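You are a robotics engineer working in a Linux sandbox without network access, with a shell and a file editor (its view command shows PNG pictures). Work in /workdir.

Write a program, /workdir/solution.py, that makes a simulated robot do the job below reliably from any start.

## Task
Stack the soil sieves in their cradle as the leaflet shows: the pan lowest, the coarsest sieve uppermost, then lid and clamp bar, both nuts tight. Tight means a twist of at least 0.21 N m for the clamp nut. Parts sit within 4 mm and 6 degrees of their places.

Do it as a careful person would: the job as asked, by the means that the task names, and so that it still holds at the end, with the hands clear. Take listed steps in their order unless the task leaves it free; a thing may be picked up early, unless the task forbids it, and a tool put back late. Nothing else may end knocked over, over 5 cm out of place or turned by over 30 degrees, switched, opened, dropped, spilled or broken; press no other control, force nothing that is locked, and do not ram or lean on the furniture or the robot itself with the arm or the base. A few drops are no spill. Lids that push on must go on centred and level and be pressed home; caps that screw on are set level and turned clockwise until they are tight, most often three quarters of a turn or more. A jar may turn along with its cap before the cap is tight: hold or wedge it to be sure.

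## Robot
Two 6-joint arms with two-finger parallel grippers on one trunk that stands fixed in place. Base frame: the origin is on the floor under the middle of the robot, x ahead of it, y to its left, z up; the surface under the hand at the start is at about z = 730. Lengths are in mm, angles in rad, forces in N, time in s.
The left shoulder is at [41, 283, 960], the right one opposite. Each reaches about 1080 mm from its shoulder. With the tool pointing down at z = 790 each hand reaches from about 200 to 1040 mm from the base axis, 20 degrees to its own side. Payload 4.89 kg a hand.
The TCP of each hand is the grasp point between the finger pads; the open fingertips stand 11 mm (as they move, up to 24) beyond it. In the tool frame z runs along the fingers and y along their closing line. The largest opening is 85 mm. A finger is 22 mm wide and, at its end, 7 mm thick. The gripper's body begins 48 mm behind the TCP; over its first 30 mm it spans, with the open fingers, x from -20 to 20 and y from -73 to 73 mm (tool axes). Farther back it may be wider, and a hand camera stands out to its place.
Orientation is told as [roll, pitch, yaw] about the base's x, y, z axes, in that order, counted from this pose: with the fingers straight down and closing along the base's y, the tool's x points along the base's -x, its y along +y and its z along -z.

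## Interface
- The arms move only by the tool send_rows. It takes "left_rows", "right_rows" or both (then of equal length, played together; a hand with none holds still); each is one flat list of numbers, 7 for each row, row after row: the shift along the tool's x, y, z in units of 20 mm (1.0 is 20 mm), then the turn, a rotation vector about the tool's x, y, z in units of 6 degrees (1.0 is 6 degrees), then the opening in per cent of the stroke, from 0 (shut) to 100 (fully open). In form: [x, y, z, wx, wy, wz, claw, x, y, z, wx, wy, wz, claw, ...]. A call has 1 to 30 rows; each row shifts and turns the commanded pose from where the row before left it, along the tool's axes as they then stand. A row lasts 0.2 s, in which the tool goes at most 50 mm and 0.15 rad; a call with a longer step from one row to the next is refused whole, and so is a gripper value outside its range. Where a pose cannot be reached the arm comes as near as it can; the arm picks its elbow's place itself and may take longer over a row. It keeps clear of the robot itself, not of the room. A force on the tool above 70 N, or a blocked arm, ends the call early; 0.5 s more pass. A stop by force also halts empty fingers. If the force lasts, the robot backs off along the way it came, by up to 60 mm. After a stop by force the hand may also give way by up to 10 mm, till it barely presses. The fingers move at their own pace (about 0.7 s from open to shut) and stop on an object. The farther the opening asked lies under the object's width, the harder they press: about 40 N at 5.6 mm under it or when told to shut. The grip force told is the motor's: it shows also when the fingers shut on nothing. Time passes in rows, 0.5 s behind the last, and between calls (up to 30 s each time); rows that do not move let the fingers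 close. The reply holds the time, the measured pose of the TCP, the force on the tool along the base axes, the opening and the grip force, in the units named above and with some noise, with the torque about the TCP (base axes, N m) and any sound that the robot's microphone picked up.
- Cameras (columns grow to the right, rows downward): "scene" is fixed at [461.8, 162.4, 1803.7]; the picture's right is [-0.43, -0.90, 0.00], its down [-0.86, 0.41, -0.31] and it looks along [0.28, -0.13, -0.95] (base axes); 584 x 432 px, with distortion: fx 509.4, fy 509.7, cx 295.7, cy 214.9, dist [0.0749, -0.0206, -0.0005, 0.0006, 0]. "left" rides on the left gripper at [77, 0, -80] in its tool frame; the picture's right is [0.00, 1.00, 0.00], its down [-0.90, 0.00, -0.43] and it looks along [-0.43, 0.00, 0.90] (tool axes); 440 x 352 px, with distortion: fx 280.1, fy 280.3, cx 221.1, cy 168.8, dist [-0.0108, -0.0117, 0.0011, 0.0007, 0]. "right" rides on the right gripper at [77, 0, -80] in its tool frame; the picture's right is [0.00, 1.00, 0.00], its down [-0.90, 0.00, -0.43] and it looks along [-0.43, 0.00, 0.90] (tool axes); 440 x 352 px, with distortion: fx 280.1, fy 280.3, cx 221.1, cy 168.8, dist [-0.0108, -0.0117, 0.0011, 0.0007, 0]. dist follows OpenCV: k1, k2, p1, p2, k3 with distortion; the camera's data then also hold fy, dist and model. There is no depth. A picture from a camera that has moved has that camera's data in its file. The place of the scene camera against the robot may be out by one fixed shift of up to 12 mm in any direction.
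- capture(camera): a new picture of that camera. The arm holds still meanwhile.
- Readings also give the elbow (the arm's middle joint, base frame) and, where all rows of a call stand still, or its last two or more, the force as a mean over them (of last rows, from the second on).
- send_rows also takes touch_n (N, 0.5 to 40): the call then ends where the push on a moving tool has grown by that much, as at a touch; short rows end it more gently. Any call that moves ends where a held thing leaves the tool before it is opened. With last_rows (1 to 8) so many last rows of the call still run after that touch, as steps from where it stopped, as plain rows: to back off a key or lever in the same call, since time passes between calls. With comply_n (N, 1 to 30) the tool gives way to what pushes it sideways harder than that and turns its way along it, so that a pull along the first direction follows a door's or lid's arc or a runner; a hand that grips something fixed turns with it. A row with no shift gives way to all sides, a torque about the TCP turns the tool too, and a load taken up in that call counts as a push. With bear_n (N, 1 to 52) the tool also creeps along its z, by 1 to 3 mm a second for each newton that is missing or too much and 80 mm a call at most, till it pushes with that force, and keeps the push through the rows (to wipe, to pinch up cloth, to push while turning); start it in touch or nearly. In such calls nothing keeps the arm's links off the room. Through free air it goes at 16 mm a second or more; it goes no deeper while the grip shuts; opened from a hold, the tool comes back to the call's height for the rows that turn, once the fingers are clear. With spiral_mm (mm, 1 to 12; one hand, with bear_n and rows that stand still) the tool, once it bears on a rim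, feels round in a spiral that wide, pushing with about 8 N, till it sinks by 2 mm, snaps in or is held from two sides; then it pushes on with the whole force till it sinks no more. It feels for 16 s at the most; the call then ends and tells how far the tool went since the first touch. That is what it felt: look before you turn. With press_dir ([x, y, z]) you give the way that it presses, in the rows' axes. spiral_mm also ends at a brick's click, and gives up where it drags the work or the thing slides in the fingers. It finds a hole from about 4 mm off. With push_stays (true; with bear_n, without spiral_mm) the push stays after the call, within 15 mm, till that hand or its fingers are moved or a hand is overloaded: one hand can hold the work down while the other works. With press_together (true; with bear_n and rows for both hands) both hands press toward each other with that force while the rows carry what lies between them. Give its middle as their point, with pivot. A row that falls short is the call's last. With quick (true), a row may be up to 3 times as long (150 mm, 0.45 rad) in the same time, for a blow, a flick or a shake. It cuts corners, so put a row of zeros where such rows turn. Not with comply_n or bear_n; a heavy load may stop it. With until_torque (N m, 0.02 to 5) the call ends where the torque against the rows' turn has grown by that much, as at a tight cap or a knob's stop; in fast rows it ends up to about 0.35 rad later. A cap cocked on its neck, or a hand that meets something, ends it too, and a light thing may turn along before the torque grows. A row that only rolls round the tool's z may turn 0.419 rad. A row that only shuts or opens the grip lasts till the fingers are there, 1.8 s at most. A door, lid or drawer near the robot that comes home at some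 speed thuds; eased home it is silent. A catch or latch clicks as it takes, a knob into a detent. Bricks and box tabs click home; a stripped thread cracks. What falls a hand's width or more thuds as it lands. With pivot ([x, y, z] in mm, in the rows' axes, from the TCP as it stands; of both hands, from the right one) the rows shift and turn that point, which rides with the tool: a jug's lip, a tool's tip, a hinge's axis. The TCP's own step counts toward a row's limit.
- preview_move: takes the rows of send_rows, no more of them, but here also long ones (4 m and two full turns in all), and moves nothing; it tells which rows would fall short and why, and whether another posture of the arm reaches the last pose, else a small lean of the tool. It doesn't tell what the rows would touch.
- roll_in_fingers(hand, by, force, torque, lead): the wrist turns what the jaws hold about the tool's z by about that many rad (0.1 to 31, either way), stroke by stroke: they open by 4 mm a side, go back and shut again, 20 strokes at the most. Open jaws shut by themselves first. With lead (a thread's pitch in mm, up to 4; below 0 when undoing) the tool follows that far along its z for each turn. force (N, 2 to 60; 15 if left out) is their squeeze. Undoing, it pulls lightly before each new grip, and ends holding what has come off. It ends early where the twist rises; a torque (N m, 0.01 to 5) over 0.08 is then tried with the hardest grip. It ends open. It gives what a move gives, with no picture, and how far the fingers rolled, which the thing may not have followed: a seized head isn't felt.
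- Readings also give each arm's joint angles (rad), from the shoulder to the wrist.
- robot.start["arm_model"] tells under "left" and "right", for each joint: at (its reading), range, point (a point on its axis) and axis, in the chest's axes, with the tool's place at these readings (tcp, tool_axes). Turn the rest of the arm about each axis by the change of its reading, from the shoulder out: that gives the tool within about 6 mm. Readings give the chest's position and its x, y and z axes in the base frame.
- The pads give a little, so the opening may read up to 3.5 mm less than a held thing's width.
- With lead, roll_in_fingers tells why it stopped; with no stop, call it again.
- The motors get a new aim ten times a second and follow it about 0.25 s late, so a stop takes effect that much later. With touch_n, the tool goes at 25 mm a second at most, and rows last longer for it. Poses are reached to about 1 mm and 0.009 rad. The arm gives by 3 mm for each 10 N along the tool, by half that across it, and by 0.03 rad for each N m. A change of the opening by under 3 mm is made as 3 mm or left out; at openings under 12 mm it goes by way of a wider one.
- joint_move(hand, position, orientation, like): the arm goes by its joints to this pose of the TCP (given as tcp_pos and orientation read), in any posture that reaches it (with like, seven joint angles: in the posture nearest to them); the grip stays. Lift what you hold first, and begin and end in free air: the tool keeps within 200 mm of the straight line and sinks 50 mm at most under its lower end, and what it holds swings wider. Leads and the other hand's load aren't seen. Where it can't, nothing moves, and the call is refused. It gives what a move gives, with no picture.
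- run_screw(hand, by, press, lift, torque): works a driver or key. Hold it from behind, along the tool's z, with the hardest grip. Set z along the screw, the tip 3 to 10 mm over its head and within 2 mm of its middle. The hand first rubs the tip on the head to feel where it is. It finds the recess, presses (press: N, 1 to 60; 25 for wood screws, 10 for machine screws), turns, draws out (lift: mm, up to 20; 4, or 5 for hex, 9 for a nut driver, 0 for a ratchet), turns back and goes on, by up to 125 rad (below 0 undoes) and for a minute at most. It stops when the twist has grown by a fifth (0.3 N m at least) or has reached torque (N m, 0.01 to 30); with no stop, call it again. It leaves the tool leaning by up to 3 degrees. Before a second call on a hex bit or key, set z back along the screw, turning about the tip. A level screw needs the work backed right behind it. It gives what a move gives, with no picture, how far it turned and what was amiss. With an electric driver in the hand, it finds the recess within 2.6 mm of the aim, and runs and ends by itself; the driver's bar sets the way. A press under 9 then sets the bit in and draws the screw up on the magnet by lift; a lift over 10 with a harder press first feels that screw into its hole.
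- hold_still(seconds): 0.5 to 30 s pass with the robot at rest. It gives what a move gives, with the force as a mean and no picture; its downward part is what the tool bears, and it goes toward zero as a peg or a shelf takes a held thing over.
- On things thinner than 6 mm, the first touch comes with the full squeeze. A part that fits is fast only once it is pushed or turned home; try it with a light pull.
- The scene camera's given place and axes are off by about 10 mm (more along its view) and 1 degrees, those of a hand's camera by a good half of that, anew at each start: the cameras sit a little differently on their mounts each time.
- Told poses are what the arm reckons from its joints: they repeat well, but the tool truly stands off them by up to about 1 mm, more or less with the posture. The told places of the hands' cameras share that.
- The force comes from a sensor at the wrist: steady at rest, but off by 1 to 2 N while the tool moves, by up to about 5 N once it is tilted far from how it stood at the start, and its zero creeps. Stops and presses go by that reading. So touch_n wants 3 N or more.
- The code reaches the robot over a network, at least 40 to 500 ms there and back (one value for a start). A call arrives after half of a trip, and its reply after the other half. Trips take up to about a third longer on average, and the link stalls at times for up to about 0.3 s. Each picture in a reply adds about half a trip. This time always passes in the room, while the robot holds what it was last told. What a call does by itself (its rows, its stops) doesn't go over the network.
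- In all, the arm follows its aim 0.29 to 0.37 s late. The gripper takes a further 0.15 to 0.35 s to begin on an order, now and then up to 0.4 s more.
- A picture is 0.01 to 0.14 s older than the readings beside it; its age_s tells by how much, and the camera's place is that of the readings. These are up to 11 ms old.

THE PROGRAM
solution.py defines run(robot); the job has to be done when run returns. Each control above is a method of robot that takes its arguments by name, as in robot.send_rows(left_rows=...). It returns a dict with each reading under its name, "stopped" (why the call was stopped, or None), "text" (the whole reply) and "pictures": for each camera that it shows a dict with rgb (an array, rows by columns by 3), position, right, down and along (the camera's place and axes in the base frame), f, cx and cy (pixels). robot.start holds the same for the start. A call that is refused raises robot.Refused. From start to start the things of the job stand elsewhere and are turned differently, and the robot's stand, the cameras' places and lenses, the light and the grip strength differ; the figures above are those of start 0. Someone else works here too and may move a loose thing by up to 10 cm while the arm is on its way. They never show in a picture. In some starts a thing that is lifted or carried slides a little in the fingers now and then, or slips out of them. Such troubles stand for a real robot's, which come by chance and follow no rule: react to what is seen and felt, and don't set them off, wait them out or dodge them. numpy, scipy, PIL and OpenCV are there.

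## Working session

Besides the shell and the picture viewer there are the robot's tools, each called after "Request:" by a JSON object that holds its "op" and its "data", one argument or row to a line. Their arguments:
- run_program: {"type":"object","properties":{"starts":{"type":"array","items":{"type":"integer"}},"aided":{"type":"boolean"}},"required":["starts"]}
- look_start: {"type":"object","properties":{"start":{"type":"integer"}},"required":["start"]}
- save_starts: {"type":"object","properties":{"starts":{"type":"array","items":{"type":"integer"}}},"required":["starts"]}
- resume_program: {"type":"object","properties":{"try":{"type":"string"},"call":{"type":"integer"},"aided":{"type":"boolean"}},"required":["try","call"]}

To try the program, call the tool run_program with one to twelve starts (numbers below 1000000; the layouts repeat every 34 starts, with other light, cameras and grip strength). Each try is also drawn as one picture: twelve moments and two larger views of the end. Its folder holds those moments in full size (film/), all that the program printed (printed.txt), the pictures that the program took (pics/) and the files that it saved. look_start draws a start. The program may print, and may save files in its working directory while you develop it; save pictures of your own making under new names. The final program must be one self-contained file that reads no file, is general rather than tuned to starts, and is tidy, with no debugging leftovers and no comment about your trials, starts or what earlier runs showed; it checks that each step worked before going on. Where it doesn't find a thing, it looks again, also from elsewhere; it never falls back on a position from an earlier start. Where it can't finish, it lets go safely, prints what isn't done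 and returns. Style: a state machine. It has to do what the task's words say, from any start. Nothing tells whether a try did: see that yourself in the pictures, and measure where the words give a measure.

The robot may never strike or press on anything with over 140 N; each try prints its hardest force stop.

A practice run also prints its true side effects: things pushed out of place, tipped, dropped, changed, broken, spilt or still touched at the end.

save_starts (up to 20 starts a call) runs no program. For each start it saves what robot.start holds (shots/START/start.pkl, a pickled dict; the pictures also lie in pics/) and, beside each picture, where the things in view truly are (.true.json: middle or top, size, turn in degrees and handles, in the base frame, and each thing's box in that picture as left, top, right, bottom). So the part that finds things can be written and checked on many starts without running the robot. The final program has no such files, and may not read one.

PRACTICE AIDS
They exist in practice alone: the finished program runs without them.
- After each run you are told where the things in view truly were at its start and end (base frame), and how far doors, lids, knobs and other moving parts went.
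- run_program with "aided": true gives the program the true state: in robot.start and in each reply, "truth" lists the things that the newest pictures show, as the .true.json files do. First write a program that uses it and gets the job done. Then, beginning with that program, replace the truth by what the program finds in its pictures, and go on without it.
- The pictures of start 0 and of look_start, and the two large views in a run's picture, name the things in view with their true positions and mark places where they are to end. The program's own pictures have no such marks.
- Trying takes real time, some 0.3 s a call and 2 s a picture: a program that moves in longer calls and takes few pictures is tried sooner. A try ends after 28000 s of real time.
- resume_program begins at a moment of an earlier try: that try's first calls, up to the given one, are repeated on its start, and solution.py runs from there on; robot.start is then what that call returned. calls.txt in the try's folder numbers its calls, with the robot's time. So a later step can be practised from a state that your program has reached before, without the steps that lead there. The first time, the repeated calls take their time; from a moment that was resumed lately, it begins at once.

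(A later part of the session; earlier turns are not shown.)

```bash
cd /workdir; cat src/60_planning.py; sed -n 1,330p src/70_job.py
```

```text
# ---------------------------------------------------------------- planning

FINGER_HALF_WIDTH = 11.0
LEAFLET_FOOT, LEAFLET_LEAN = 985.0, 0.36


@dataclass(frozen=True)
class Hold:
    """How a part is taken; heights count from its underside."""
    width: float       # between the pads
    opening: float     # of the fingers before and after
    middle: float      # height of the place that the pads press
    depth: float       # how far the fingertips pass that place
    floor: float       # least height of the fingertips
    sight: float       # camera distance for measuring the part
    hover: float = 0   # height over its seat from which it is lined up
    entry: float = 0   # height over its seat from which it is felt in


HOLDS = {PAN: Hold(80, 85, 16, 7, 7.5, 170, 22, 10), SIEVE: Hold(80, 85, 18, 8, 8.5, 170, 22, 10),
         LID: Hold(18, 40, 21, 7, 12.5, 170, 22, 10), BAR: Hold(34, 52, 7, 6, 0, 200, 38, 29),
         NUT: Hold(30, 50, 11, 6, 1, 145, 20, 10),
         UPTURNED[PAN]: Hold(80, 85, 14, 9, 3, 170), UPTURNED[SIEVE]: Hold(80, 85, 14, 9, 3, 170),
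         UPTURNED[LID]: Hold(80, 85, 20.5, 10, 3, 170), UPTURNED[NUT]: Hold(30, 50, 6.5, 5, 1, 145)}


def overreach(pose, subject, table):
    """How far the hand passes into the place where the leaflet may stand behind the subject."""
    foot = max(LEAFLET_FOOT, subject.skin[:, 0].max() + 24)
    points = apply(pose, PALM.skin)
    return max(float(np.max(points[:, 0] - LEAFLET_LEAN * (points[:, 2] - table))) - foot, 0.0)


def fingertips(opening):
    """The outer corners of the fingertips in the tool frame."""
    return np.array(list(product((-FINGER_HALF_WIDTH, FINGER_HALF_WIDTH), (-opening / 2 - 7, opening / 2 + 7),
                                 [finger_reach(opening)])))


def grips(part):
    """Tool poses that take the part by its sides, each with its awkwardness.

    The tool may pitch about the closing line; on the bar it may also lean a little across it.
    """
    hold, round_part = HOLDS[part.shape], part.shape.round
    tips = np.vstack([fingertips(hold.width), fingertips(hold.opening)]) - UP * finger_reach(hold.width)
    lowest = part.skin[:, 2].min() + 1
    for yaw, pitch, roll in product(range(0, 360, 15 if round_part else 180), range(-45, 46, 5),
                                    [0] if round_part else range(-12, 13, 3)):
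        axes = Rotation.from_euler("ZXY", (yaw, roll, pitch), degrees=True).as_matrix() @ FINGERS_DOWN
        local = frame(UP * hold.middle, axes)
        pose = part.pose @ local
        depth = min(hold.depth, (apply(local, tips)[:, 2].min() - hold.floor) / -local[2, 2],
                    (apply(pose, tips)[:, 2].min() - lowest) / max(-pose[2, 2], 0.1))
        if depth - hold.width / 2 * abs(axes[2, 1]) > (3 if round_part else -1):
            yield (abs(pitch) + 3 * abs(roll) + 2 * (hold.depth - depth),
                   pose @ frame(UP * (depth - finger_reach(hold.width))))


def straight_grip(part, spin):
    """Tool pose that takes the part along its axis."""
    hold = HOLDS[part.shape]
    height = hold.middle - hold.depth + finger_reach(hold.width)
    return part.pose @ frame(UP * height, turn(UP * spin) @ FINGERS_DOWN)


def choose_grip(room, part, approach, shunned=()):
    """The handiest grip that the arm reaches clear of other things; None if there is none."""
    arm, options = room.arm, []
    for cost, pose in grips(part):
        ends = (pose, backed(pose, approach))
        if all(arm.reaches(end, 4) for end in ends) and apply(pose, PALM.skin)[:, 2].min() > room.table + 25:
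            cost += 6 * abs(arm.twist(pose)) + 20 * np.arccos(-pose[2, 2]) + 0.5 * max(20 - arm.slack(pose), 0)
            cost += 25 * sum(np.linalg.norm(turn_between(pose, other)) < 0.2 for other in shunned)
            options.append((cost + 3 * overreach(pose, part, room.table), ends))
    best, least = None, np.inf
    for cost, ends in sorted(options, key=lambda option: option[0]):
        if cost > least:
            break
        gap = min(map(room.gap, ends))
        cost += 3 * max(12 - gap, 0)
        if gap > 0 and cost < least:
            best, least = ends[0], cost
    return best


def behind(bar, heading, opening):
    """Tool pose with both fingertips just behind the bar, and the level direction away from the robot."""
    ahead = unit(np.cross(bar.pose[:3, 0], UP))
    ahead *= np.copysign(1, ahead @ compass(np.array(heading)))
    section = apply(bar.pose, list(product([0], (-17, 17), (0, 12))))
    edge = max(section, key=lambda corner: corner @ (ahead + 0.2 * UP))
    pose = tool_pose(edge + 7 * (ahead - UP), np.arctan2(ahead[1], ahead[0]), unit(UP - 0.4 * ahead))
    return pose @ frame((-FINGER_HALF_WIDTH, 0, -finger_reach(opening))), ahead


def squared(held):
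    """The held part as the pads set it: midway between them and square to them."""
    across = held.pose[:3, 1] if not held.shape.round else unit(np.cross(held.pose[:3, 2], (1, 0, 0)))
    middle = frame(UP * HOLDS[held.shape].middle)
    pose = moved(held.pose @ middle, rotation=np.cross(across, (0, np.sign(across[1]), 0)))
    pose[1, 3] = 0
    return held.at(pose @ inverse(middle))


def righted(held, share):
    """The held part turned toward the tool's axis by this share of its slant."""
    axis = held.pose[:3, 2]
    return held.at(moved(held.pose, rotation=unit(np.cross(UP, axis)) * np.arccos(np.clip(-axis[2], -1, 1)) * share))


def tool_for(held, seat, spin):
    """The tool pose that has the held part on the seat; a slight slant is left to the seat to take out."""
    held = righted(held, float(-held.pose[2, 2] > np.cos(0.03)))
    return seat @ frame(axes=turn(UP * spin)) @ inverse(held.pose)


def choose_placing(room, held, seats, rise):
    """The handiest tool pose that puts the held part on one of the seats from straight above."""
    arm, options = room.arm, []
    for seat in seats:
        for spin in np.radians(range(0, 360, 5 if held.shape.round else 180)):
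            pose = tool_for(held, seat, spin)
            way = [moved(pose, UP * height) for height in np.linspace(0, rise, int(2 + rise / 40))]
            if all(arm.reaches(step, 3) for step in way) and apply(pose, PALM.skin)[:, 2].min() > room.table + 25:
                gap = min(room.gap(step, seat[2, 3] + SKIRT + 4) for step in way)
                cost = 3 * abs(arm.twist(pose)) - min(gap, 25) + 0.5 * max(20 - arm.slack(way[-1]), 0)
                options += [(cost, pose)] if gap > 5 and room.gap(pose) > -2 else []
    return min(options, key=lambda option: option[0])[1] if options else None


def seated_from(pose, held, seat):
    """The tool pose nearest to this one that has the held part on the seat."""
    spin = yaw_of(pose @ held.pose) - yaw_of(seat)
    return tool_for(held, seat, spin if held.shape.round else np.pi * np.round(spin / np.pi))


def towed(cradle, end, way):
    """The cradle's poses as the post at one end is drawn along a straight way; the rest trails behind."""
    post, yaw, poses = apply(cradle.pose, (end * POST_X, 0, 0)), yaw_of(cradle.pose), []
    count = int(np.ceil(np.linalg.norm(way) / 10))
    for k in range(1, count + 1):
        yaw += end * np.cross(compass(np.array(yaw)), way / count)[2] / 175
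        poses.append(frame(post + way * k / count - end * POST_X * compass(np.array(yaw)), turn(UP * yaw)))
    return poses


def other_post(cradle, end):
    return Body(Shape([Prism(PALE, PLATE_TOP, POST_TOP, POST_RADIUS, at=(-end * POST_X, 0))]), cradle.pose)


def post_grip(cradle, end, yaw):
    """Tool pose that takes a post low down, from the robot's side."""
    axis = UP * np.cos(0.84) - compass(np.array(yaw)) * np.sin(0.84)
    return tool_pose(apply(cradle.pose, (end * POST_X, 0, 52)) + 14 * axis, yaw, axis)


# --------------------------------------------------------------------- job

# The leaflet's order, with the height of each part's underside over the table.
STEPS = (("pan", 12), ("yellow sieve", 28), ("blue sieve", 50), ("red sieve", 72), ("green sieve", 94),
         ("orange sieve", 116), ("purple sieve", 138), ("lid", 160), ("bar", 171), ("nut", 183), ("nut", 183))
NUT_PERCH, NUT_PLAY, THREAD_PITCH, NUT_TORQUE = POST_TOP - 4.5, 0.4, 1.25, 0.3
CARRY_HEIGHT, APPROACH = 242.0, 35.0
MEETING_X, MEETING_HEIGHT, MEETING_BEARING = 660.0, 330.0, np.radians(55)

# Survey stations (x, y outward, lean) and directions of view (bearing, slant in degrees).
STATIONS = ((620, 470, 0), (620, 190, 0), (810, 190, 0.2), (810, 470, 0.2))
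ALL_ROUND = ((-110, 18), (-55, 38), (0, 18), (0, 48), (55, 38), (110, 18))
THREE_SIDES = ((-65, 30), (0, 42), (65, 30))
TWO_SIDES = ((-65, 28), (65, 28))


class State(Enum):
    SURVEY = auto()
    CALIBRATE = auto()
    TAKE_STOCK = auto()
    CHOOSE = auto()
    DRAW_CRADLE = auto()
    INSPECT = auto()
    SEARCH = auto()
    RAKE = auto()
    GRASP = auto()
    TURN_OVER = auto()
    CARRY = auto()
    LINE_UP = auto()
    SET_DOWN = auto()
    SET_ASIDE = auto()
    SCREW = auto()
    CHECK = auto()
    TIGHTEN = auto()
    RECOVER = auto()
    FINISH = auto()
    END = auto()


# How often a state may be entered for one step of the leaflet.
PATIENCE = {State.SURVEY: 5, State.DRAW_CRADLE: 4, State.LINE_UP: 40, State.SET_DOWN: 30,
            State.TIGHTEN: 24, State.FINISH: 3}


class Upset(Exception):
    """A move was stopped or cannot be made, or the part left the fingers."""


class Job:
    """The state machine: each state is the method of that name, and returns the next state."""

    def __init__(self, robot):
        self.robot = robot
        self.arms = [Arm(robot, "left"), Arm(robot, "right")]
        self.arm = self.arms[0]      # the arm at work; the other one is parked
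        self.table = TABLE
        self.cradle = None
        self.stack = []              # parts that were seen to be seated
        self.loose = []              # parts that lie about
        self.part = None             # the part in the works
        self.held = None             # that part in the tool frame, while it is held
        self.laid = None             # that part in the cradle, till it is checked
        self.seat = self.goal = None
        self.overview, self.close_views = [], []
        self.ground = self.extent = None
        self.misses, self.shunned = 0, []
        self.tight = 0               # how many times in a row a nut was found tight
        self.visits = Counter()

    def run(self):
        state = State.SURVEY
        while state is not State.END:
            self.visits[state, len(self.stack)] += 1
            if self.visits[state, len(self.stack)] > PATIENCE.get(state, 14):
                print(f"giving up: no progress in {state.name}")
                state = State.END if state is State.FINISH else State.FINISH
                continue
            try:
                state = getattr(self, state.name.lower())()
            except (Upset, self.robot.Refused) as trouble:
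                print(f"{state.name}: {trouble}")
                state = state if state is State.FINISH else State.RECOVER
        left = [name for name, _ in STEPS[len(self.stack):]] + ["tightening"] * (self.tight < 3)
        print("not done: " + ", ".join(left) if left else "done: the sieves are stacked and clamped")

    # Getting about.

    def bodies(self, without=None):
        return [body for body in (self.cradle, self.laid, *self.stack, *self.loose) if body and body is not without]

    def room(self, opening=None, without=None, arm=None):
        """The arm's room as it stands, or else that of the bare hand at this opening."""
        arm = arm or self.arm
        if opening is None:
            return Room(arm, self.table, self.bodies(without), arm.opening, self.held)
        return Room(arm, self.table, self.bodies(without), opening)

    def move(self, goal, pace=45.0):
        if self.arm.miss(goal) > 0.5 and not self.arm.go(goal, pace=pace):
            raise Upset(self.arm.reply["stopped"] or "a pose was not reached")

    def travel(self, goal):
        way = self.room().route(goal)
        if not way:
            raise Upset("no way is clear")
        for waypoint in way:
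            if np.linalg.norm((waypoint - self.arm.aim)[:3]) > 3 or waypoint is goal:
                self.move(waypoint, 25.0 if self.held or waypoint is goal else 45.0)

    def parking(self, arm):
        return tool_pose((540, 470 * arm.outward, self.table + 300), 0)

    def park(self):
        self.travel(self.parking(self.arm))

    def use(self, arm):
        if arm is not self.arm:
            self.park()
            self.arm = arm

    def arm_for(self, part):
        """The arm nearer to the part, unless only the other one can take it to a seat."""
        def merit(arm):
            slack = arm.slack(tool_pose(part.face, 0))
            return slack > -30 and any(self.can_serve(arm, seat, 0) for seat in self.seats(part.name)), slack
        return max(self.arms, key=merit)

    def look_round(self, subject, target, distance, directions):
        """Pictures of the target from these directions, or from the nearest ones that the arm can take."""
        if self.arm.opening < STROKE - 2:
            self.arm.grip(STROKE)
        arm, room, views = self.arm, self.room(), []
        heading = arm.heading(tool_pose(target, 0))
        if arm.twist(arm.aim) > 0:
            directions = directions[::-1]
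        for bearing, slant in directions:
            for farther, share, steeper in product((1, 1.35, 1.7), (1, 0.8, 0.6, 0.4, 0.2), (0, 10, 20, -10)):
                pose = arm.viewpoint(target, heading + np.radians(bearing * share), np.radians(slant + steeper),
                                     distance * farther)
                if (arm.reaches(pose) and room.gap(pose) > 22 and room.height(pose) > 45
                        and not overreach(pose, subject, self.table)):
                    self.travel(pose)
                    views.append(arm.look())
                    break
        return views

    # The cradle and its seats.

    def seats(self, name):
        """Where the part of this name may go."""
        if name != "nut":
            return [self.cradle.pose @ frame(UP * dict(STEPS)[name])]
        posts = [self.cradle.pose @ frame((*post, NUT_PERCH)) for post in POSTS]
        nuts = [body for body in (*self.stack, self.laid) if body and body.shape is NUT]
        return [post for post in posts if all(apart(post, nut.pose) > 20 for nut in nuts)]

    def can_serve(self, arm, seat, spare):
        return arm.slack(tool_pose((*seat[:2, 3], self.table + CARRY_HEIGHT), 0)) > spare

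    def handy(self, pose, spare):
        """Whether a cradle at this pose is near enough for the arms that have parts left to put in."""
        for part in self.loose:
            arm = max(self.arms, key=lambda arm: arm.slack(tool_pose(part.face, 0)))
            spots = [(*post, 0) for post in POSTS] if part.name == "nut" else [(0, 0, 0)]
            if not all(self.can_serve(arm, pose @ frame(spot), spare) for spot in spots):
                return False
        return True

    def shift_cradle(self, cradle):
        """Take the cradle to stand here now, with all that is in it."""
        change = cradle.pose @ inverse(self.cradle.pose)
        for body in filter(None, (*self.stack, self.laid)):
            body.pose = change @ body.pose
        self.cradle = cradle

    def spot_cradle(self, views, area):
        """Look for the cradle afresh in these views; True where it was found."""
        seen = sightings(views, self.table, [CRADLE], area)
        if not seen or seen[0].match < (0.3 if self.stack else 0.55):
            return False
        if self.cradle and abs(wrap(yaw_of(seen[0].pose) - yaw_of(self.cradle.pose))) > np.pi / 2:
            seen[0].pose = seen[0].pose @ frame(axes=turn(UP * np.pi))
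        self.cradle = self.cradle or seen[0]
        self.shift_cradle(seen[0].at(frame((*seen[0].pose[:2, 3], self.table), turn(UP * yaw_of(seen[0].pose)))))
        return True

    def follow_cradle(self, views):
        """Measure the cradle in these views; True where they bear it out."""
        for again in (False, True):
            if again and not self.spot_cradle(views, around(self.cradle.face, 220)):
                break
            cradle = measure(self.cradle, views, self.bodies(self.cradle))
            if cradle.match > 0.55:
                self.shift_cradle(cradle)
                return True
        return False

    # Finding things.

    def survey(self):
        """Look over the whole table, each time from other places."""
        count = sum(n for (state, _), n in self.visits.items() if state is State.SURVEY) - 1
        shift = 45 * compass(np.array(2.4 * count)) * (count > 0)
        self.overview = []
        for arm in self.arms[::-1]:
            self.use(arm)
            arm.grip(STROKE)
            views = []
            for x, y, slope in STATIONS:
                station = tool_pose(shift + (x, y * arm.outward, self.table + 300), 0, unit(UP - (slope, 0, 0)))
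                self.travel(arm.drawn_in(station))
                views.append(arm.look())
            arm.camera.cast = colour_cast(views, self.table)
            self.overview += views
        if self.ground:
            found = self.follow_cradle(self.overview) or self.spot_cradle(self.overview, WORKTOP)
            return State.TAKE_STOCK if found else State.SURVEY
        return State.CALIBRATE if self.spot_cradle(self.overview, WORKTOP) else State.SURVEY

    def calibrate(self):
        """Learn how each camera sits on its hand, from the empty cradle."""
        for arm in sorted(self.arms, key=lambda arm: arm is not self.arm):
            self.use(arm)
            views = self.look_round(self.cradle, self.cradle.pose[:3, 3] + UP * 60, 320, ALL_ROUND)
            if len(views) < 3 or not self.spot_cradle(views, around(self.cradle.face, 200)):
                return State.SURVEY
            self.cradle = calibrate(self.cradle, views)
            self.table = self.cradle.pose[2, 3]
            if self.cradle.match < 0.6:
                return State.SURVEY
        return State.TAKE_STOCK if self.overview else State.CHOOSE

    def missing(self):
        return [name for name, _ in STEPS[len(self.stack) + bool(self.laid):]]

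    def take_stock(self):
        """Name and place all loose parts from the survey's pictures."""
        self.loose = []
        self.loose = identify(self.overview, self.table + 7, self.missing(), self.bodies())
        if not self.ground:
            self.ground = Ground(self.overview, self.table, self.cradle)
            self.extent = cv2.convexHull(np.array([body.face[:2] for body in self.bodies()], np.float32))
        views, self.overview = self.overview, []
        if self.missing() and not self.laid and not self.next_part():
            found = self.look_for(self.missing()[0], views, WORKTOP)
            if found:
                return self.book(found)
        return State.CHECK if self.stack or self.laid else State.CHOOSE

    def look_for(self, name, views, area):
        """The part that is due, lying anyhow in this area or on top of the stack."""
        levels = (self.table + 7, area), (self.table + STEPS[len(self.stack)][1], around(self.cradle.face, 150))
        return find_fallen(views, name, self.bodies(), levels)

    def book(self, part):
        """Note the part that is due as seated, as a nut that is yet to be run down, or as loose."""
        on_seat = part.shape not in UPRIGHT and min(apart(part.pose, seat) for seat in self.seats(part.name)) < 3
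        height = part.pose[2, 3] - self.table - STEPS[len(self.stack)][1]
        if on_seat and -4 < height < 2 and tilt_of(part.pose) < (0.2 if part.shape is NUT else 0.06):
            self.stack.append(part)
            self.shunned = []
        elif on_seat and part.shape is NUT and 0 < height < 10:
            self.laid = part
            return State.SCREW
        else:
            self.loose.append(part)
        return State.CHOOSE

    def next_part(self):
        """The loose part that is due next, if it is known where one lies."""
        parts = [part for part in self.loose if [part.name] == self.missing()[:1]]
        return min(parts, key=lambda part: apart(part.pose, self.cradle.pose), default=None)

    def choose(self):
        if len(self.stack) == len(STEPS):
            return State.TIGHTEN
        self.part = self.next_part()
        if not self.part:
            return State.SURVEY
        if not self.handy(self.cradle.pose, 3 if self.stack else 8) and self.visits[State.DRAW_CRADLE, len(self.stack)] < 3:
            return State.DRAW_CRADLE
        self.use(self.arm_for(self.part))
        return State.INSPECT

    def update(self, part):
        self.loose[self.loose.index(self.part)] = self.part = part

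    def confirmed(self, part, views, method=reckon):
        """The part measured in these views, or None where they do not show it there."""
        others = self.bodies(part)
        found = method(part, views, others)
        sure = min(rate(found, [view], others) for view in views) > LEAST_MATCH - 0.1 and found.match > LEAST_MATCH
        return found if sure and name_of(found, views, others) == part.name else None

    def inspect(self):
        """Measure the part from close by."""
        part = self.part
        self.close_views = self.look_round(part, part.face, HOLDS[part.shape].sight, TWO_SIDES)
        found = self.close_views and self.confirmed(part, self.close_views)
        if not found:
            return State.SEARCH
        self.update(found)
        return State.GRASP

    def search(self):
        """Look round the place where the part was last known to be."""
        place = np.array([*self.part.face[:2], self.table + 20])
        views = self.look_round(self.part, place, 320, THREE_SIDES)
        self.loose.remove(self.part)
        found = self.look_for(self.part.name, views, around(place, 240))
        return self.book(found) if found else State.CHOOSE

    # Bringing the cradle within reach.

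    def plan_tow(self):
        """The arm, the grip on a post, the way to draw it, and where the cradle should then stand."""
        rim, options = self.cradle.shape.skin[self.cradle.shape.skin[:, 2] < 3], []
        for end, bearing in product((-1, 1), np.radians(range(105, 256, 15))):
            direction, crowding = compass(bearing), 0.0
            for k, pose in enumerate(towed(self.cradle, end, 240 * direction), 1):
                points = apply(pose, rim)
                nearest = min([body.distance(points + 10 * UP).min() for body in self.loose] + [50])
                crowding += max(12 - self.ground.room(points).min(), 0) * min(k / 3, 1) + max(20 - nearest, 0)
                crowding += max(self.extent[..., 0].min() - 10 - points[:, 0].min(), 0)
                if self.handy(pose, 22):
                    options.append((10 * k + 3 * crowding, end, 10 * k * direction, pose))
                    break
        for _, end, way, pose in sorted(options, key=lambda option: option[0]):
```

```bash
cd /workdir; sed -n 330,700p src/70_job.py; cat src/90_dev.py
```

```text
        for _, end, way, pose in sorted(options, key=lambda option: option[0]):
            arms = sorted(self.arms, key=lambda arm: -arm.outward * pose[1, 3])
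            for yaw, arm in product((0, -0.4, 0.4, -0.8, 0.8), arms):
                grip = post_grip(self.cradle, end, yaw)
                if all(self.clear_at_post(arm, self.cradle.at(stand), end, moved(grip, shift))
                       for stand, shift in ((self.cradle.pose, 0 * way), (pose, way))):
                    return arm, end, yaw, way
        return None

    def clear_at_post(self, arm, cradle, end, grip):
        """Whether the arm can come down to this grip on a post, and leave it again."""
        change = cradle.pose @ inverse(self.cradle.pose)
        bodies = [other_post(cradle, end), *self.loose, *(body.at(change @ body.pose) for body in self.stack)]
        room = Room(arm, self.table, bodies, 50)
        poses = [grip, *(moved(backed(grip, 60), UP * rise) for rise in (0, 40, 80, 120))]
        return all(arm.reaches(pose) and room.gap(pose) > 10 for pose in poses)

    def draw_cradle(self):
        """Draw the cradle nearer by one of its posts."""
        plan = self.plan_tow()
        if not plan:
            return State.CHOOSE
        arm, end, yaw, way = plan
        self.use(arm)
        arm.grip(50)
        grip = post_grip(self.cradle, end, yaw)
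        self.travel(backed(grip, 60))
        if arm.go(grip, pace=8, touch_n=6) and 4 < arm.grip(0) < 14:
            start = arm.pose
            arm.go(moved(arm.aim, way), pace=5, touch_n=25)
            drawn = (arm.pose - start)[:3, 3] * (1, 1, 0)
            self.shift_cradle(self.cradle.at([self.cradle.pose, *towed(self.cradle, end, drawn)][-1]))
        arm.grip(50)
        self.move(backed(arm.aim, 60), 20)
        arm.grip(STROKE)
        return State.CHECK if self.stack else State.CALIBRATE

    # Taking a part.

    def rake(self):
        """Draw a bar that lies too far out, or stands on its edge, toward the robot."""
        arm = self.arm
        pose, ahead = behind(self.part, arm.heading(self.part.pose), arm.grip(40))
        self.travel(arm.drawn_in(moved(pose, UP * 25), 2))
        arm.go(arm.drawn_in(pose, 2), pace=4, touch_n=4)
        arm.go(moved(arm.aim, -46 * ahead), pace=4, touch_n=8)
        self.move(moved(arm.aim, UP * APPROACH + 5 * ahead), 8)
        return State.SEARCH

    def let_go(self, rise=APPROACH):
        """Open the fingers and draw them back."""
        self.held = None
        self.arm.grip(HOLDS[self.part.shape].opening)
        self.move(self.arm.drawn_in(moved(self.arm.aim, UP * rise), 2), 12)

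    def grasp(self):
        arm, hold = self.arm, HOLDS[self.part.shape]
        grip = choose_grip(self.room(hold.opening, self.part), self.part, APPROACH, self.shunned)
        if grip is None and self.part.shape in TWINS and tilt_of(self.part.pose) > 1:
            self.update(self.part.turned_over())
            grip = choose_grip(self.room(hold.opening, self.part), self.part, APPROACH, self.shunned)
        if grip is None:
            return State.RAKE if self.part.shape is BAR else State.SEARCH
        arm.grip(hold.opening)
        self.travel(backed(grip, APPROACH))
        found = self.confirmed(self.part, [*self.close_views, arm.look()], measure)
        if not found:
            return State.SEARCH
        grip = moved(grip, found.face - self.part.face)
        self.update(found)
        if not arm.feel_in(grip, hold.width):
            self.shunned.append(grip)
            self.let_go()
            return State.INSPECT
        self.held = found.at(inverse(arm.pose) @ found.pose)
        skew = abs(self.held.pose[1, 2]) * (found.shape is BAR)
        self.held = squared(self.held)
        self.loose.remove(found)
        self.move(arm.drawn_in(moved(arm.aim, UP * APPROACH), 2), 8)
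        if not self.see_held(arm.look()) or skew > 0.05:
            self.shunned.append(grip)
            return State.SET_ASIDE
        self.misses = 0
        if self.held.shape in UPRIGHT:
            return State.TURN_OVER if -self.held.pose[2, 2] > np.cos(0.3) else State.SET_ASIDE
        return State.CARRY

    def turn_over(self):
        """Pass a part that lay on its head to the other hand, which takes it from the other side."""
        giver, taker = self.arm, self.arms[self.arm is self.arms[0]]
        ready = {arm: tool_pose((720, 300 * arm.outward, self.table + MEETING_HEIGHT), 0) for arm in self.arms}
        self.travel(ready[giver])
        try:
            along = compass(np.array(MEETING_BEARING * giver.outward))
            self.move(tool_pose((MEETING_X, 0, self.table + MEETING_HEIGHT), 0, along), 25)
            if self.see_held(giver.look()):
                self.take_from(giver, taker)
        finally:
            for arm in (taker, giver):
                if arm.pose[2, 2] > -0.9:
                    for goal in (backed(arm.aim, 50 if arm is taker else 25), ready[arm]):
                        arm.go(goal, pace=20) or arm.go(goal, pace=20)
            for arm in self.arms:
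                if arm is not self.arm:
                    arm.go(self.parking(arm))
        return State.CARRY if self.arm is taker and self.see_held(taker.look()) else State.SET_ASIDE

    def take_from(self, giver, taker):
        """Take the giver's part with the fingers crosswise to the giver's; the giver then lets go."""
        part = self.held.at(giver.pose @ self.held.pose).turned_over()
        grip = min((straight_grip(part, spin) for spin in np.radians(range(0, 360, 3))),
                   key=lambda pose: 10 * abs(pose[:3, 1] @ giver.pose[:3, 1]) + abs(taker.twist(pose)))
        taker.grip(HOLDS[part.shape].opening)
        if not taker.go(backed(grip, 80), pace=25):
            return
        hand = Body(fingers_shape(giver.opening), giver.pose)
        seen = fit(part, [taker.look()], (1.5, 1.5, 1.5, 0.01, 0.01, 0.01), [hand], (8, 6, 4, 3, 2, 2))
        if seen.match > LEAST_MATCH:
            grip, part = moved(grip, seen.face - part.face), seen
        if taker.feel_in(grip, HOLDS[part.shape].width):
            giver.grip(HOLDS[self.held.shape].opening)
            self.arm, self.part, self.held = taker, part, squared(part.at(inverse(taker.pose) @ part.pose))
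        else:
            taker.grip(HOLDS[part.shape].opening)

    def holding(self):
        return bool(self.held) and abs(self.arm.opening - HOLDS[self.held.shape].width) < 5

    def see_held(self, view):
        """Measure how the part sits in the fingers; True where the picture shows it."""
        if not self.holding():
            raise Upset("the part is not in the fingers")
        found = measure_held(self.held.at(self.arm.pose @ self.held.pose), view, self.arm.pose, self.bodies())
        if found.match > LEAST_HELD_MATCH:
            self.held = found.at(inverse(self.arm.pose) @ found.pose)
        return found.match > LEAST_HELD_MATCH

    # Putting it in.

    def carry(self):
        """Take the part to a little above its seat."""
        hold, seats = HOLDS[self.held.shape], self.seats(self.held.name)
        rise = max(self.table + POST_TOP + 15 - seats[0][2, 3], hold.hover)
        self.goal = choose_placing(self.room(hold.opening), self.held, seats, rise)
        if self.goal is None:
            return State.SET_ASIDE
        self.seat = min(seats, key=lambda seat: apart(seat, self.goal @ self.held.pose))
        if apart(self.arm.pose, self.cradle.pose) > 130:
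            self.travel(self.foot_of_climb())
        self.travel(moved(self.goal, UP * hold.hover))
        return State.LINE_UP

    def foot_of_climb(self):
        """Where the part, carried low so far, is to rise: by the cradle, off the table's edge and other parts."""
        arm, room, options = self.arm, self.room(), [(np.inf, self.arm.aim)]
        front = self.extent[..., 0].min()
        for radius, bearing in product((150, 180, 210), np.radians(range(0, 360, 15))):
            place = self.cradle.pose[:3, 3] + radius * compass(bearing)
            pose = room.raised(frame(place, self.goal[:3, :3]), LOW_WAY)
            top = moved(pose, UP * (POST_TOP + 22 - LOW_WAY))
            if arm.slack(top) > 15 and min(map(room.gap, arm.through([pose, top], 40))) > 20:
                beside = min([apart(pose, part.pose) - part.shape.size for part in self.loose] + [100])
                cost = apart(pose, self.goal) + 0.6 * apart(pose, arm.pose) + 2 * max(front + 110 - place[0], 0)
                cost += 60 * abs(compass(bearing) @ self.cradle.pose[:3, 0]) + max(self.held.shape.size + 20 - beside, 0)
                options.append((cost, pose))
        return min(options, key=lambda option: option[0])[1]

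    def line_up(self):
        """See the part and what it goes on in one picture, and aim accordingly."""
        view = self.arm.look()
        if not self.see_held(view):
            return State.SET_ASIDE
        nests = self.stack and self.held.shape in (SIEVE, LID)
        base = self.stack[-1] if nests else self.cradle
        others = [*self.bodies(base), self.held.at(self.arm.pose @ self.held.pose)]
        seen = fit(base, [view], (1.5, 1.5, 1e-3, 1e-5, 1e-5, 0.01), others, (6, 4, 3, 2, 2))
        if seen.match < 0.3 or apart(seen.pose, base.pose) > 4:
            return State.SET_ASIDE
        seat = self.seat
        if self.held.shape not in (BAR, NUT):
            seat = frame((*seen.pose[:2, 3], seat[2, 3]), seat[:3, :3])
        goal = seated_from(self.goal, self.held, seat)
        if np.linalg.norm((goal - self.goal)[:3, 3]) > 8 or np.linalg.norm(turn_between(goal, self.goal)) > 0.08:
            return State.CARRY
        self.goal = goal
        return State.SET_DOWN

    def feel_down(self, goal, beyond):
        """Lower the part till it bears, at most so far beyond the goal; return its height over the goal."""
        arm, before = self.arm, np.inf
        for force in (4, 5, 6):
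            arm.go(moved(arm.aim, UP * (goal[2, 3] - beyond - arm.pose[2, 3])), pace=2, touch_n=force)
            if not self.holding() or "left the tool" in (arm.reply["stopped"] or ""):
                raise Upset("the part left the fingers")
            height = arm.pose[2, 3] - goal[2, 3]
            if height < 1 or height > before - 1.5:
                break
            before = height
        return height

    def set_down(self):
        """Feel the part into its seat; where it stays high, lift it and try again a little aside."""
        arm, hold = self.arm, HOLDS[self.held.shape]
        goal = moved(self.goal, 0.9 * np.sqrt(max(self.misses - 1, 0)) * compass(np.array(2.4 * self.misses)))
        self.move(moved(goal, UP * hold.entry), 8)
        arm.settle(moved(goal, UP * hold.entry))
        if self.feel_down(goal, 3) > 2:
            self.misses += 1
            self.move(moved(arm.aim, UP * (goal[2, 3] + hold.hover - arm.pose[2, 3])), 5)
            return State.LINE_UP if self.misses < 8 else State.SET_ASIDE
        self.laid = self.held.at(arm.pose @ self.held.pose)
        self.let_go()
        return State.SCREW if self.laid.shape is NUT else State.CHECK

    def free_spots(self):
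        """Poses at which the held part may lie level on the table or on a board, the nearest first."""
        shape, spots = self.held.shape, []
        rim = np.vstack([(shape.size + 12) * compass(np.linspace(0, 2 * np.pi, 24)), np.zeros(3)])
        rim[:, 1] *= 1 if shape.round else 0.35
        here = (self.arm.pose @ self.held.pose)[:3, 3]
        for place in level_grid(np.arange(690, 910, 15.0), np.arange(-500, 501, 15.0), self.table).reshape(-1, 3):
            if cv2.pointPolygonTest(self.extent, tuple(map(float, place[:2])), False) > 0:
                for yaw in (0,) if shape.round else (0, np.pi / 2):
                    pose = frame(place, turn(UP * yaw))
                    points = apply(pose, rim)
                    gap = min(body.distance(points + 10 * UP).min() for body in self.bodies())
                    bare = np.mean(self.ground.room(points) > 0)
                    if gap > 10 and self.arm.slack(tool_pose(place + 60 * UP, 0)) > 25:
                        cost = np.linalg.norm(place - here) + 2000 * min(bare, 1 - bare) - 4 * min(gap, 40)
                        spots.append((cost, pose))
        return [pose for _, pose in sorted(spots, key=lambda spot: spot[0])]

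    def set_aside(self):
        """Put the part down on a free spot, as level as the hand allows, to take it afresh."""
        room, spots = self.room(HOLDS[self.held.shape].opening), self.free_spots()[:40]
        placings = (choose_placing(room, righted(self.held, share), [spot], 60)
                    for share in (0, 0.4, 0.7, 1) for spot in spots)
        goal = next((placing for placing in placings if placing is not None), None)
        if goal is None:
            return State.CARRY
        self.travel(moved(goal, UP * 40))
        self.see_held(self.arm.look())
        self.feel_down(goal, 12)
        self.part = self.held.at(self.arm.pose @ self.held.pose)
        self.loose.append(self.part)
        self.let_go()
        return State.CHECK

    # The nuts.

    def turn_nut(self, nut, angle):
        """Take the nut on its post from straight above and turn it by this angle; True where it gets tight first."""
        arm, hold = self.arm, HOLDS[NUT]
        grip = tool_pose(nut.pose[:3, 3] + UP * (hold.middle - hold.depth + finger_reach(hold.width)), 0)
        grip = tool_pose(grip[:3, 3], arm.heading(grip))
        self.part, stopped = nut, None
        arm.grip(hold.opening)
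        self.travel(arm.drawn_in(backed(grip, 26), 2))
        seen = fit(nut, [arm.look()], (1, 1, 0.7, 0.03, 0.03, 0.01), self.bodies(nut), (8, 6, 4, 3, 2, 2))
        if seen.match > LEAST_MATCH and arm.feel_in(moved(grip, seen.face - nut.face), hold.width):
            while angle > 0.5 and not stopped:
                arm.read(self.robot.roll_in_fingers(hand=arm.side, by=min(angle, 30.0), lead=THREAD_PITCH,
                                                    torque=NUT_TORQUE))
                arm.aim, stopped, rolled = arm.pose, arm.reply["stopped"], abs(arm.reply["fingers rolled"])
                nut.pose[2, 3] -= THREAD_PITCH * rolled / (2 * np.pi)
                angle -= max(rolled, 1.0)
        self.let_go()
        return "torque" in (stopped or "")

    def screw(self):
        """Run the nut down to just above the bar; one nut alone would only tip the bar."""
        way = min(self.laid.pose[2, 3] - self.table, NUT_PERCH) - STEPS[-1][1] - NUT_PLAY
        self.turn_nut(self.laid, float(2 * np.pi * way / THREAD_PITCH))
        return State.CHECK

    def tighten(self):
        """Tighten the nuts by turns, till each has met the torque with the other one tight."""
        nut = self.stack[-1]
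        self.use(max(self.arms, key=lambda arm: (arm is self.arm) * 50 + arm.slack(tool_pose(nut.face, 0))))
        self.tight = self.tight + 1 if self.turn_nut(nut, 3.0) else 0
        self.stack[-2:] = nut, self.stack[-2]
        return State.FINISH if self.tight >= 3 else State.TIGHTEN

    # Checking, and coping.

    def check(self):
        """Measure the cradle with the arm that works next, and see that the last part is seated."""
        upcoming = self.next_part()
        self.use(self.arm_for(upcoming) if upcoming else self.arm)
        top = self.laid or (self.stack[-1] if self.stack else self.cradle)
        target = np.array([*self.cradle.pose[:2, 3], (top.face[2] + self.table) / 2 + 30])
        views = self.look_round(self.cradle, target, 280, THREE_SIDES)
        if len(views) < 2 or not self.follow_cradle(views):
            return State.SURVEY
        covered = any(apart(part.pose, self.cradle.pose) < 90 for part in self.loose)
        if self.stack and not self.laid and not covered:
            self.laid = self.stack.pop()
        if not self.laid:
            return State.CHOOSE
        self.part, found = self.laid, self.confirmed(self.laid, views)
        self.laid = None
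        if found and found.pose[2, 3] > self.table + STEPS[len(self.stack)][1] - 4:
            return self.book(found)
        self.loose.append(self.part)
        return State.SEARCH

    def recover(self):
        """After a stop or a loss: get clear, and find out how things stand."""
        arm, lost = self.arm, self.held
        arm.rest(1.0)
        if self.holding():
            arm.go(arm.drawn_in(moved(arm.aim, UP * APPROACH), 2), pace=8)
            return State.SET_ASIDE
        self.held = None
        if not lost:
            arm.grip(max(arm.opening, 40))
            arm.go(arm.drawn_in(moved(arm.aim, UP * APPROACH), 2), pace=8)
            return State.SURVEY
        place = (arm.pose @ lost.pose)[:3, 3]
        seat = min(self.seats(lost.name), key=lambda seat: apart(seat, frame(place)))
        arm.go(arm.drawn_in(moved(arm.aim, UP * APPROACH), 2), pace=8)
        if apart(seat, frame(place)) < 45:
            self.laid = lost.at(seat)
            return State.CHECK
        self.part = lost.at(frame((*place[:2], self.table + 7)))
        self.loose.append(self.part)
        return State.SEARCH

    def finish(self):
        """Leave the hands empty and clear."""
        if self.holding():
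            self.set_aside()
        self.park()
        return State.END


def run(robot):
    Job(robot).run()


import pickle as _pk, time as _tm, zlib as _zl, base64 as _b64
np.set_printoptions(precision=1,suppress=True,linewidth=200)
_print=print; _OUT=[None]
def print(*a):
    s=' '.join(map(str,a))
    if _OUT[0]: _OUT[0].write(s+'\n'); _OUT[0].flush()
    if s[:1] not in '# ': _print(('#%d '%_N[0]+s.replace('; the commanded pose is now the measured one',''))[:110])
_LOG=[]; _N=[0]; _J=[None]; _TR={}
def _show(p): return '%s t%.1f y%.0f'%(np.round(p[:3,3],1),np.degrees(tilt_of(p)),np.degrees(yaw_of(p)))
_F=frame(axes=FINGERS_DOWN)
_nm=lambda b:b.name+'^'*(b.shape in UPRIGHT)
_body=lambda n,p,m=0:Body(UPTURNED[shape_of(n[:-1])] if n[-1]=='^' else shape_of(n),p,n.rstrip('^'),m)
class _Proxy:
    def __init__(s,r): s.r=r; s.start=r.start; s.Refused=r.Refused
    def __getattr__(s,k):
        f=getattr(s.r,k)
        def g(**kw):
            _N[0]+=1; r=f(**kw)
            if r.get('stopped') and k!='capture':
                j=_J[0]; sd=kw.get('hand') or ('left' if 'left_rows' in kw else 'right' if 'right_rows' in kw else j.arm.side)
                print('      ! #%d %s F%s w%.1f: %s'%(_N[0],np.array(r[sd+'_tcp_pos']),np.array(r[sd+'_ft_force']),r[sd+'_grip_width'],r['stopped'][:110].replace('the force on the tool changed by as much as was asked','touch').split('; the comm')[0]))
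            if k=='roll_in_fingers': print('      roll',r['fingers rolled'],r['strokes'],r[kw['hand']+'_tcp_pos'],r[kw['hand']+'_moment'])
            snd=[l for l in r.get('text','').split('\n') if 'sound' in l or 'heard' in l]
            if snd: print('      ~',snd)
            if k=='capture': _TR['pic']=r['pictures'][kw['camera']]; _TR['truth']=r.get('truth')
            return r
        return g
_look=Arm.look
def _look2(a):
    v=_look(a); p=dict(_TR['pic']); p['rgb']=cv2.imencode('.png',np.asarray(p['rgb'],np.uint8))[1]
    _LOG.append(dict(n=_N[0],side=a.side,picture=p,tool=a.pose,opening=a.opening,mount=a.camera.mount,cast=a.camera.cast,truth=_TR['truth'],state=_TR.get('state'),bodies=[(_nm(b),b.pose.copy()) for b in _J[0].bodies()],held=_J[0].held and (_nm(_J[0].held),_J[0].held.pose)))
    v.n=_N[0]; return v
Arm.look=_look2
def _state(j):
    B=lambda b:b and (_nm(b),b.pose,b.match)
    return dict(cams=[(a.camera.mount,a.camera.cast,a.claw,a.aim) for a in j.arms],arm=j.arms.index(j.arm),table=j.table,cradle=B(j.cradle),stack=list(map(B,j.stack)),loose=list(map(B,j.loose)),part=j.loose.index(j.part) if j.part in j.loose else B(j.part),held=B(j.held),laid=B(j.laid),seat=j.seat,goal=j.goal,extent=j.extent,ground=j.ground and j.ground.width.astype(np.uint8))
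_ST={}
def _wrap(name):
    f=getattr(Job,name)
    def g(j):
        _TR['state']=name; n=_N[0]; _ST[n]=(name,_pk.dumps(_state(j))); t=_tm.process_time()
        r=f(j); x=''
        if name in('calibrate','check','draw_cradle'): x='cradle %s m%.2f'%(_show(j.cradle.pose),j.cradle.match)
        if name=='calibrate': x+=' mounts %s %s'%(j.arms[0].camera.mount[:3,3],j.arms[1].camera.mount[:3,3])
        if name in('take_stock','search'): x=' '.join('%s(%d,%d)%.2f'%(b.name[:3],*b.face[:2],b.match) for b in j.loose)
        if name in('grasp','line_up','turn_over') and j.held: x='held %s m%.2f w%.1f'%(_show(_F@j.held.pose),j.held.match,j.arm.opening)
        if name=='carry' and j.goal is not None: x='goal %s twist %.0f slack %.0f'%(_show(j.goal@_F),np.degrees(j.arm.twist(j.goal)),j.arm.slack(j.goal))
        if name=='choose' and j.part: x='======== '+j.part.name
        print('#%d t%.0f c%.0f %s %s -> %s %s'%(n,j.arm.reply['clock'],_tm.process_time()-t,j.arm.side[0],name,r.name,x)); return r
    setattr(Job,name,g)
for _s in State:
    if _s is not State.END: _wrap(_s.name.lower())
def _spy(owner,name,fmt):
    f=getattr(owner,name) if owner else globals()[name]
    def g(*a,**k):
        r=f(*a,**k); s=fmt(r,*a)
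        if s: print('      '+s)
        return r
    if owner: setattr(owner,name,g)
    else: globals()[name]=g
_spy(Job,'confirmed',lambda r,j,p,vs,*a:'seen %s: %s'%(p.name,r and '%s m%.2f (%d views)%s'%(_show(r.pose),r.match,len(vs),' UPTURNED'*(r.shape in UPRIGHT)) or 'NO %s'%[v.n for v in vs]))
_spy(Job,'feel_down',lambda r,j,g,b:'height %.1f off %s F%s'%(r,(j.arm.pose-g)[:2,3],j.arm.force))
_spy(Arm,'feel_in',lambda r,a,g,w:'feel_in %s off %s w%.1f F%s'%(r,(a.pose-g)[:3,3],a.opening,a.force))
_spy(Job,'plan_tow',lambda r,j:'tow %s'%(r and (r[0].side,*r[1:]),))
_spy(None,'choose_grip',lambda r,room,p,*a:'grip none' if r is None else 'grip %s rel tilt %.0f twist %.0f slack %.0f gap %.0f'%(_show(r@_F),np.degrees(tilt_of(inverse(p.pose)@r@_F)),np.degrees(room.arm.twist(r)),room.arm.slack(r),room.gap(r)))
_spy(None,'fit',lambda r,b,vs,fr,*a:fr[0] in(1.5,1) and 'base %s shift %s m%.2f'%(b.name,(r.pose-b.pose)[:3,3],r.match))
_spy(Job,'look_for',lambda r,j,n,*a:'look_for %s: %s'%(n,r and '%s m%.2f%s'%(_show(r.pose),r.match,' UPTURNED'*(r.shape in UPRIGHT))))
_spy(Job,'foot_of_climb',lambda r,j:'climb at %s'%r[:3,3])
RESUME=None
def run(robot):
    px=_Proxy(robot); _OUT[0]=open('log.txt','w')
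    if RESUME: _N[0],nm,d,px.start=_pk.loads(_zl.decompress(_b64.b64decode(RESUME)))
    j=_J[0]=Job(px); first=State.SURVEY
    if RESUME:
        d=_pk.loads(d); first=State[nm.upper()]; now=px.hold_still(seconds=0.5)
        for a in j.arms: a.read(now)
        B=lambda b:b and _body(*b)
        for a,c in zip(j.arms,d['cams']): a.camera.mount,a.camera.cast,a.claw,a.aim=c
        j.arm=j.arms[d['arm']]; j.table=d['table']; j.cradle=B(d['cradle']); j.stack=list(map(B,d['stack'])); j.loose=list(map(B,d['loose']))
        j.part=j.loose[d['part']] if isinstance(d['part'],int) else B(d['part']); j.held=B(d['held']); j.laid=B(d['laid']); j.seat,j.goal,j.extent=d['seat'],d['goal'],d['extent']
        if d['ground'] is not None: j.ground=Ground.__new__(Ground); j.ground.width=d['ground'].astype(float)
        Job.survey,keep=(lambda s:(setattr(Job,'survey',keep),first)[1]),Job.survey
    try: j.run()
    finally: _pk.dump(dict(log=_LOG,states=_ST,start=px.start),open('log.pkl','wb'))
```

```bash
cd /workdir; cat tmp/c17.py tmp/st.py tmp/mk.sh tmp/lg.sh tmp/lv.py tmp/95_exp_drop.py tmp/ed.py; ls runs | tail -20
```

```text
exec(open('/workdir/tmp/st.py').read())
import time
def views_in(r,a,b): return [mkview(e) for e in runlog(r) if a<e['n']<=b]
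for r,n,a,b,name,area in (('020_start14',359,346,359,'blue sieve',around((812,-22),240)),('020_start14',384,359,384,'blue sieve',WORKTOP),('020_start5',898,887,898,'nut',around((794,-118),240)),('020_start5',923,898,923,'nut',WORKTOP),('020_start3',180,171,180,'yellow sieve',around((763,-48),240)),('020_start3',205,180,205,'yellow sieve',WORKTOP),('020_start10',764,739,764,'lid',WORKTOP)):
    runlog(r); n=min(_C[r]['states'],key=lambda k:abs(k-n)); j,_=jobat(r,n); V=views_in(r,a,b); t=time.time()
    f=j.look_for(name,V,area); print(r,len(V),name,f and (show(f.pose),f.middle,f.shape in UPRIGHT,round(f.match,2)),'%.0fs'%(time.time()-t),flush=True)
exec(open('/workdir/tmp/lv.py').read().split("if __name__")[0])
class FakeRobot:
    class Refused(Exception): pass
    def __init__(s,start): s.start=start
def jobat(r,n):
    runlog(r); L=_C[r]; nm,d=L['states'][n]; d=pickle.loads(d)
    j=Job(FakeRobot(L['start'])); B=lambda b:b and _body(*b)
    for a,c in zip(j.arms,d['cams']): a.camera.mount,a.camera.cast,a.claw,a.aim=c; a.pose=a.aim
    j.arm=j.arms[d['arm']]; j.table=d['table']; j.cradle=B(d['cradle']); j.stack=list(map(B,d['stack'])); j.loose=list(map(B,d['loose']))
    j.part=j.loose[d['part']] if isinstance(d['part'],int) else B(d['part']); j.held=B(d['held']); j.laid=B(d['laid']); j.seat,j.goal,j.extent=d['seat'],d['goal'],d['extent']
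    if d['ground'] is not None: j.ground=Ground.__new__(Ground); j.ground.width=d['ground'].astype(float)
    if j.held: j.arm.opening=HOLDS[j.held.shape].width
    return j,nm
#!/bin/bash
# mk.sh [final] | [run_dir call]
cd /workdir
if [ "$1" == final ]; then cat src/[1-7]*.py > solution.py; else cat src/*.py > solution.py; fi
if [ -n "$2" ]; then python3 - "$1" "$2" <<'P'
import sys,pickle,zlib,base64
n=int(sys.argv[2]); L=pickle.load(open('runs/%s/log.pkl'%sys.argv[1],'rb')); nm,d=L['states'][n]
st=dict(L['start']); st['pictures']={k:{'position':list(v['position'])} for k,v in st['pictures'].items()}; st.pop('truth',None)
open('solution.py','a').write('\nRESUME=%r\n'%base64.b64encode(zlib.compress(pickle.dumps((n,nm,d,st)))).decode()); print('resume at',n,nm)
P
fi
python3 -c "exec(open('solution.py').read())"
#!/bin/bash
# lg.sh run  from-call to-call
awk -v a=${2:-0} -v b=${3:-99999} '/^#[0-9]+ /{n=substr($1,2)+0; buf=buf $0 "\n"; if(n>=a&&n<=b) printf "%s",buf; buf=""; next}{buf=buf $0 "\n"}END{if(n<=b)printf "%s",buf}' /workdir/runs/$1/log.txt | sed 's/stopped in row [0-9]* ([a-z]* hand)//; s/  */ /g' | cut -c1-${W:-200}
exec(open('/workdir/tmp/dev.py').read())
import time
_C={}
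def runlog(r):
    if r not in _C: _C[r]=pickle.load(open('/workdir/runs/%s/log.pkl'%r,'rb'))
    return _C[r]['log']
def mkview(e):
    p=dict(e['picture']); p['rgb']=cv2.imdecode(p['rgb'],1)
    v=View(p,Camera(e['mount'],e['cast']),e['tool'],e['opening']); v.n=e['n']; v.e=e
    v.bodies=[_body(n,q) for n,q in e['bodies']]
    v.held=e['held'] and _body(e['held'][0],e['tool']@e['held'][1])
    return v
def getview(r,n): return mkview(min(runlog(r),key=lambda e:abs(e['n']-n)))
if __name__=='__main__' and sys.argv[0].endswith('lv.py'):
    ims=[]; raw='raw' in sys.argv; a=[x for x in sys.argv[1:] if x!='raw']
    for x in a:
        if '_' in x: r=x; continue
        v=getview(r,int(x)); B=[] if raw else [v.held] if v.held else []
        ims.append(label(draw(v,B,2,v.bodies,crop=False,size=600),'%s #%d %s'%(r,v.n,v.e['state'])))
    sheet(ims,cols=min(3,len(ims)))

_dropped=Counter(); _travel=Job.travel
def _t(j,goal):
    a=j.arm
    if _TR['state']=='carry' and j.held and _dropped[len(j.stack)]<1:
        _dropped[len(j.stack)]+=1
        rng=np.random.default_rng(int(abs(a.pose[:3,3].sum())*100))
        P=a.through([a.aim,*j.room().route(goal)],25); k=int(rng.uniform(0.25,0.95)*(len(P)-3))
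        if k>12: a.play(P[1:k-10]); P=P[k-11:]; k=11
        P=P[:k+4]; rows=[]
        for i,(b,c) in enumerate(zip(P,P[1:])):
            s=inverse(b)@c; rows+=[*s[:3,3]/20,*turn_between(np.eye(4),s)/np.radians(6),a.claw if i<k-4 else min(100,(HOLDS[j.held.shape].width+8)/.85)]
        a.read(j.robot.send_rows(**{a.side+'_rows':[float(v) for v in rows]})); a.aim=P[-1]; a.grip(0)
        q=(P[k]@j.held.pose)[:3,3]
        raise Upset('DROP %s at %s, cradle %s'%(j.held.name,np.round(q-(0,0,730)),np.round(j.cradle.pose[:2,3])))
    return _travel(j,goal)
Job.travel=_t
PATIENCE[State.SURVEY]=2; PATIENCE[State.SEARCH]=4; PATIENCE[State.SET_ASIDE]=3
def edit(p,pairs):
    p='/workdir/src/'+p; s=open(p).read()
    for a,b in pairs:
        assert s.count(a)==1,(a,s.count(a)); s=s.replace(a,b)
    open(p,'w').write(s)
def between(p,a,b,new):
    p='/workdir/src/'+p; s=open(p).read(); i=s.index(a); j=s.index(b,i+1) if b else len(s)
    open(p,'w').write(s[:i]+new+s[j:])
014_start2
014_start21
014_start8
015_start0
016_start0
017_start0
018_start21
018_start23
019_start1
019_start12
019_start15
019_start16
019_start18
019_start21
019_start23
019_start6
020_start10
020_start14
020_start3
020_start5
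```

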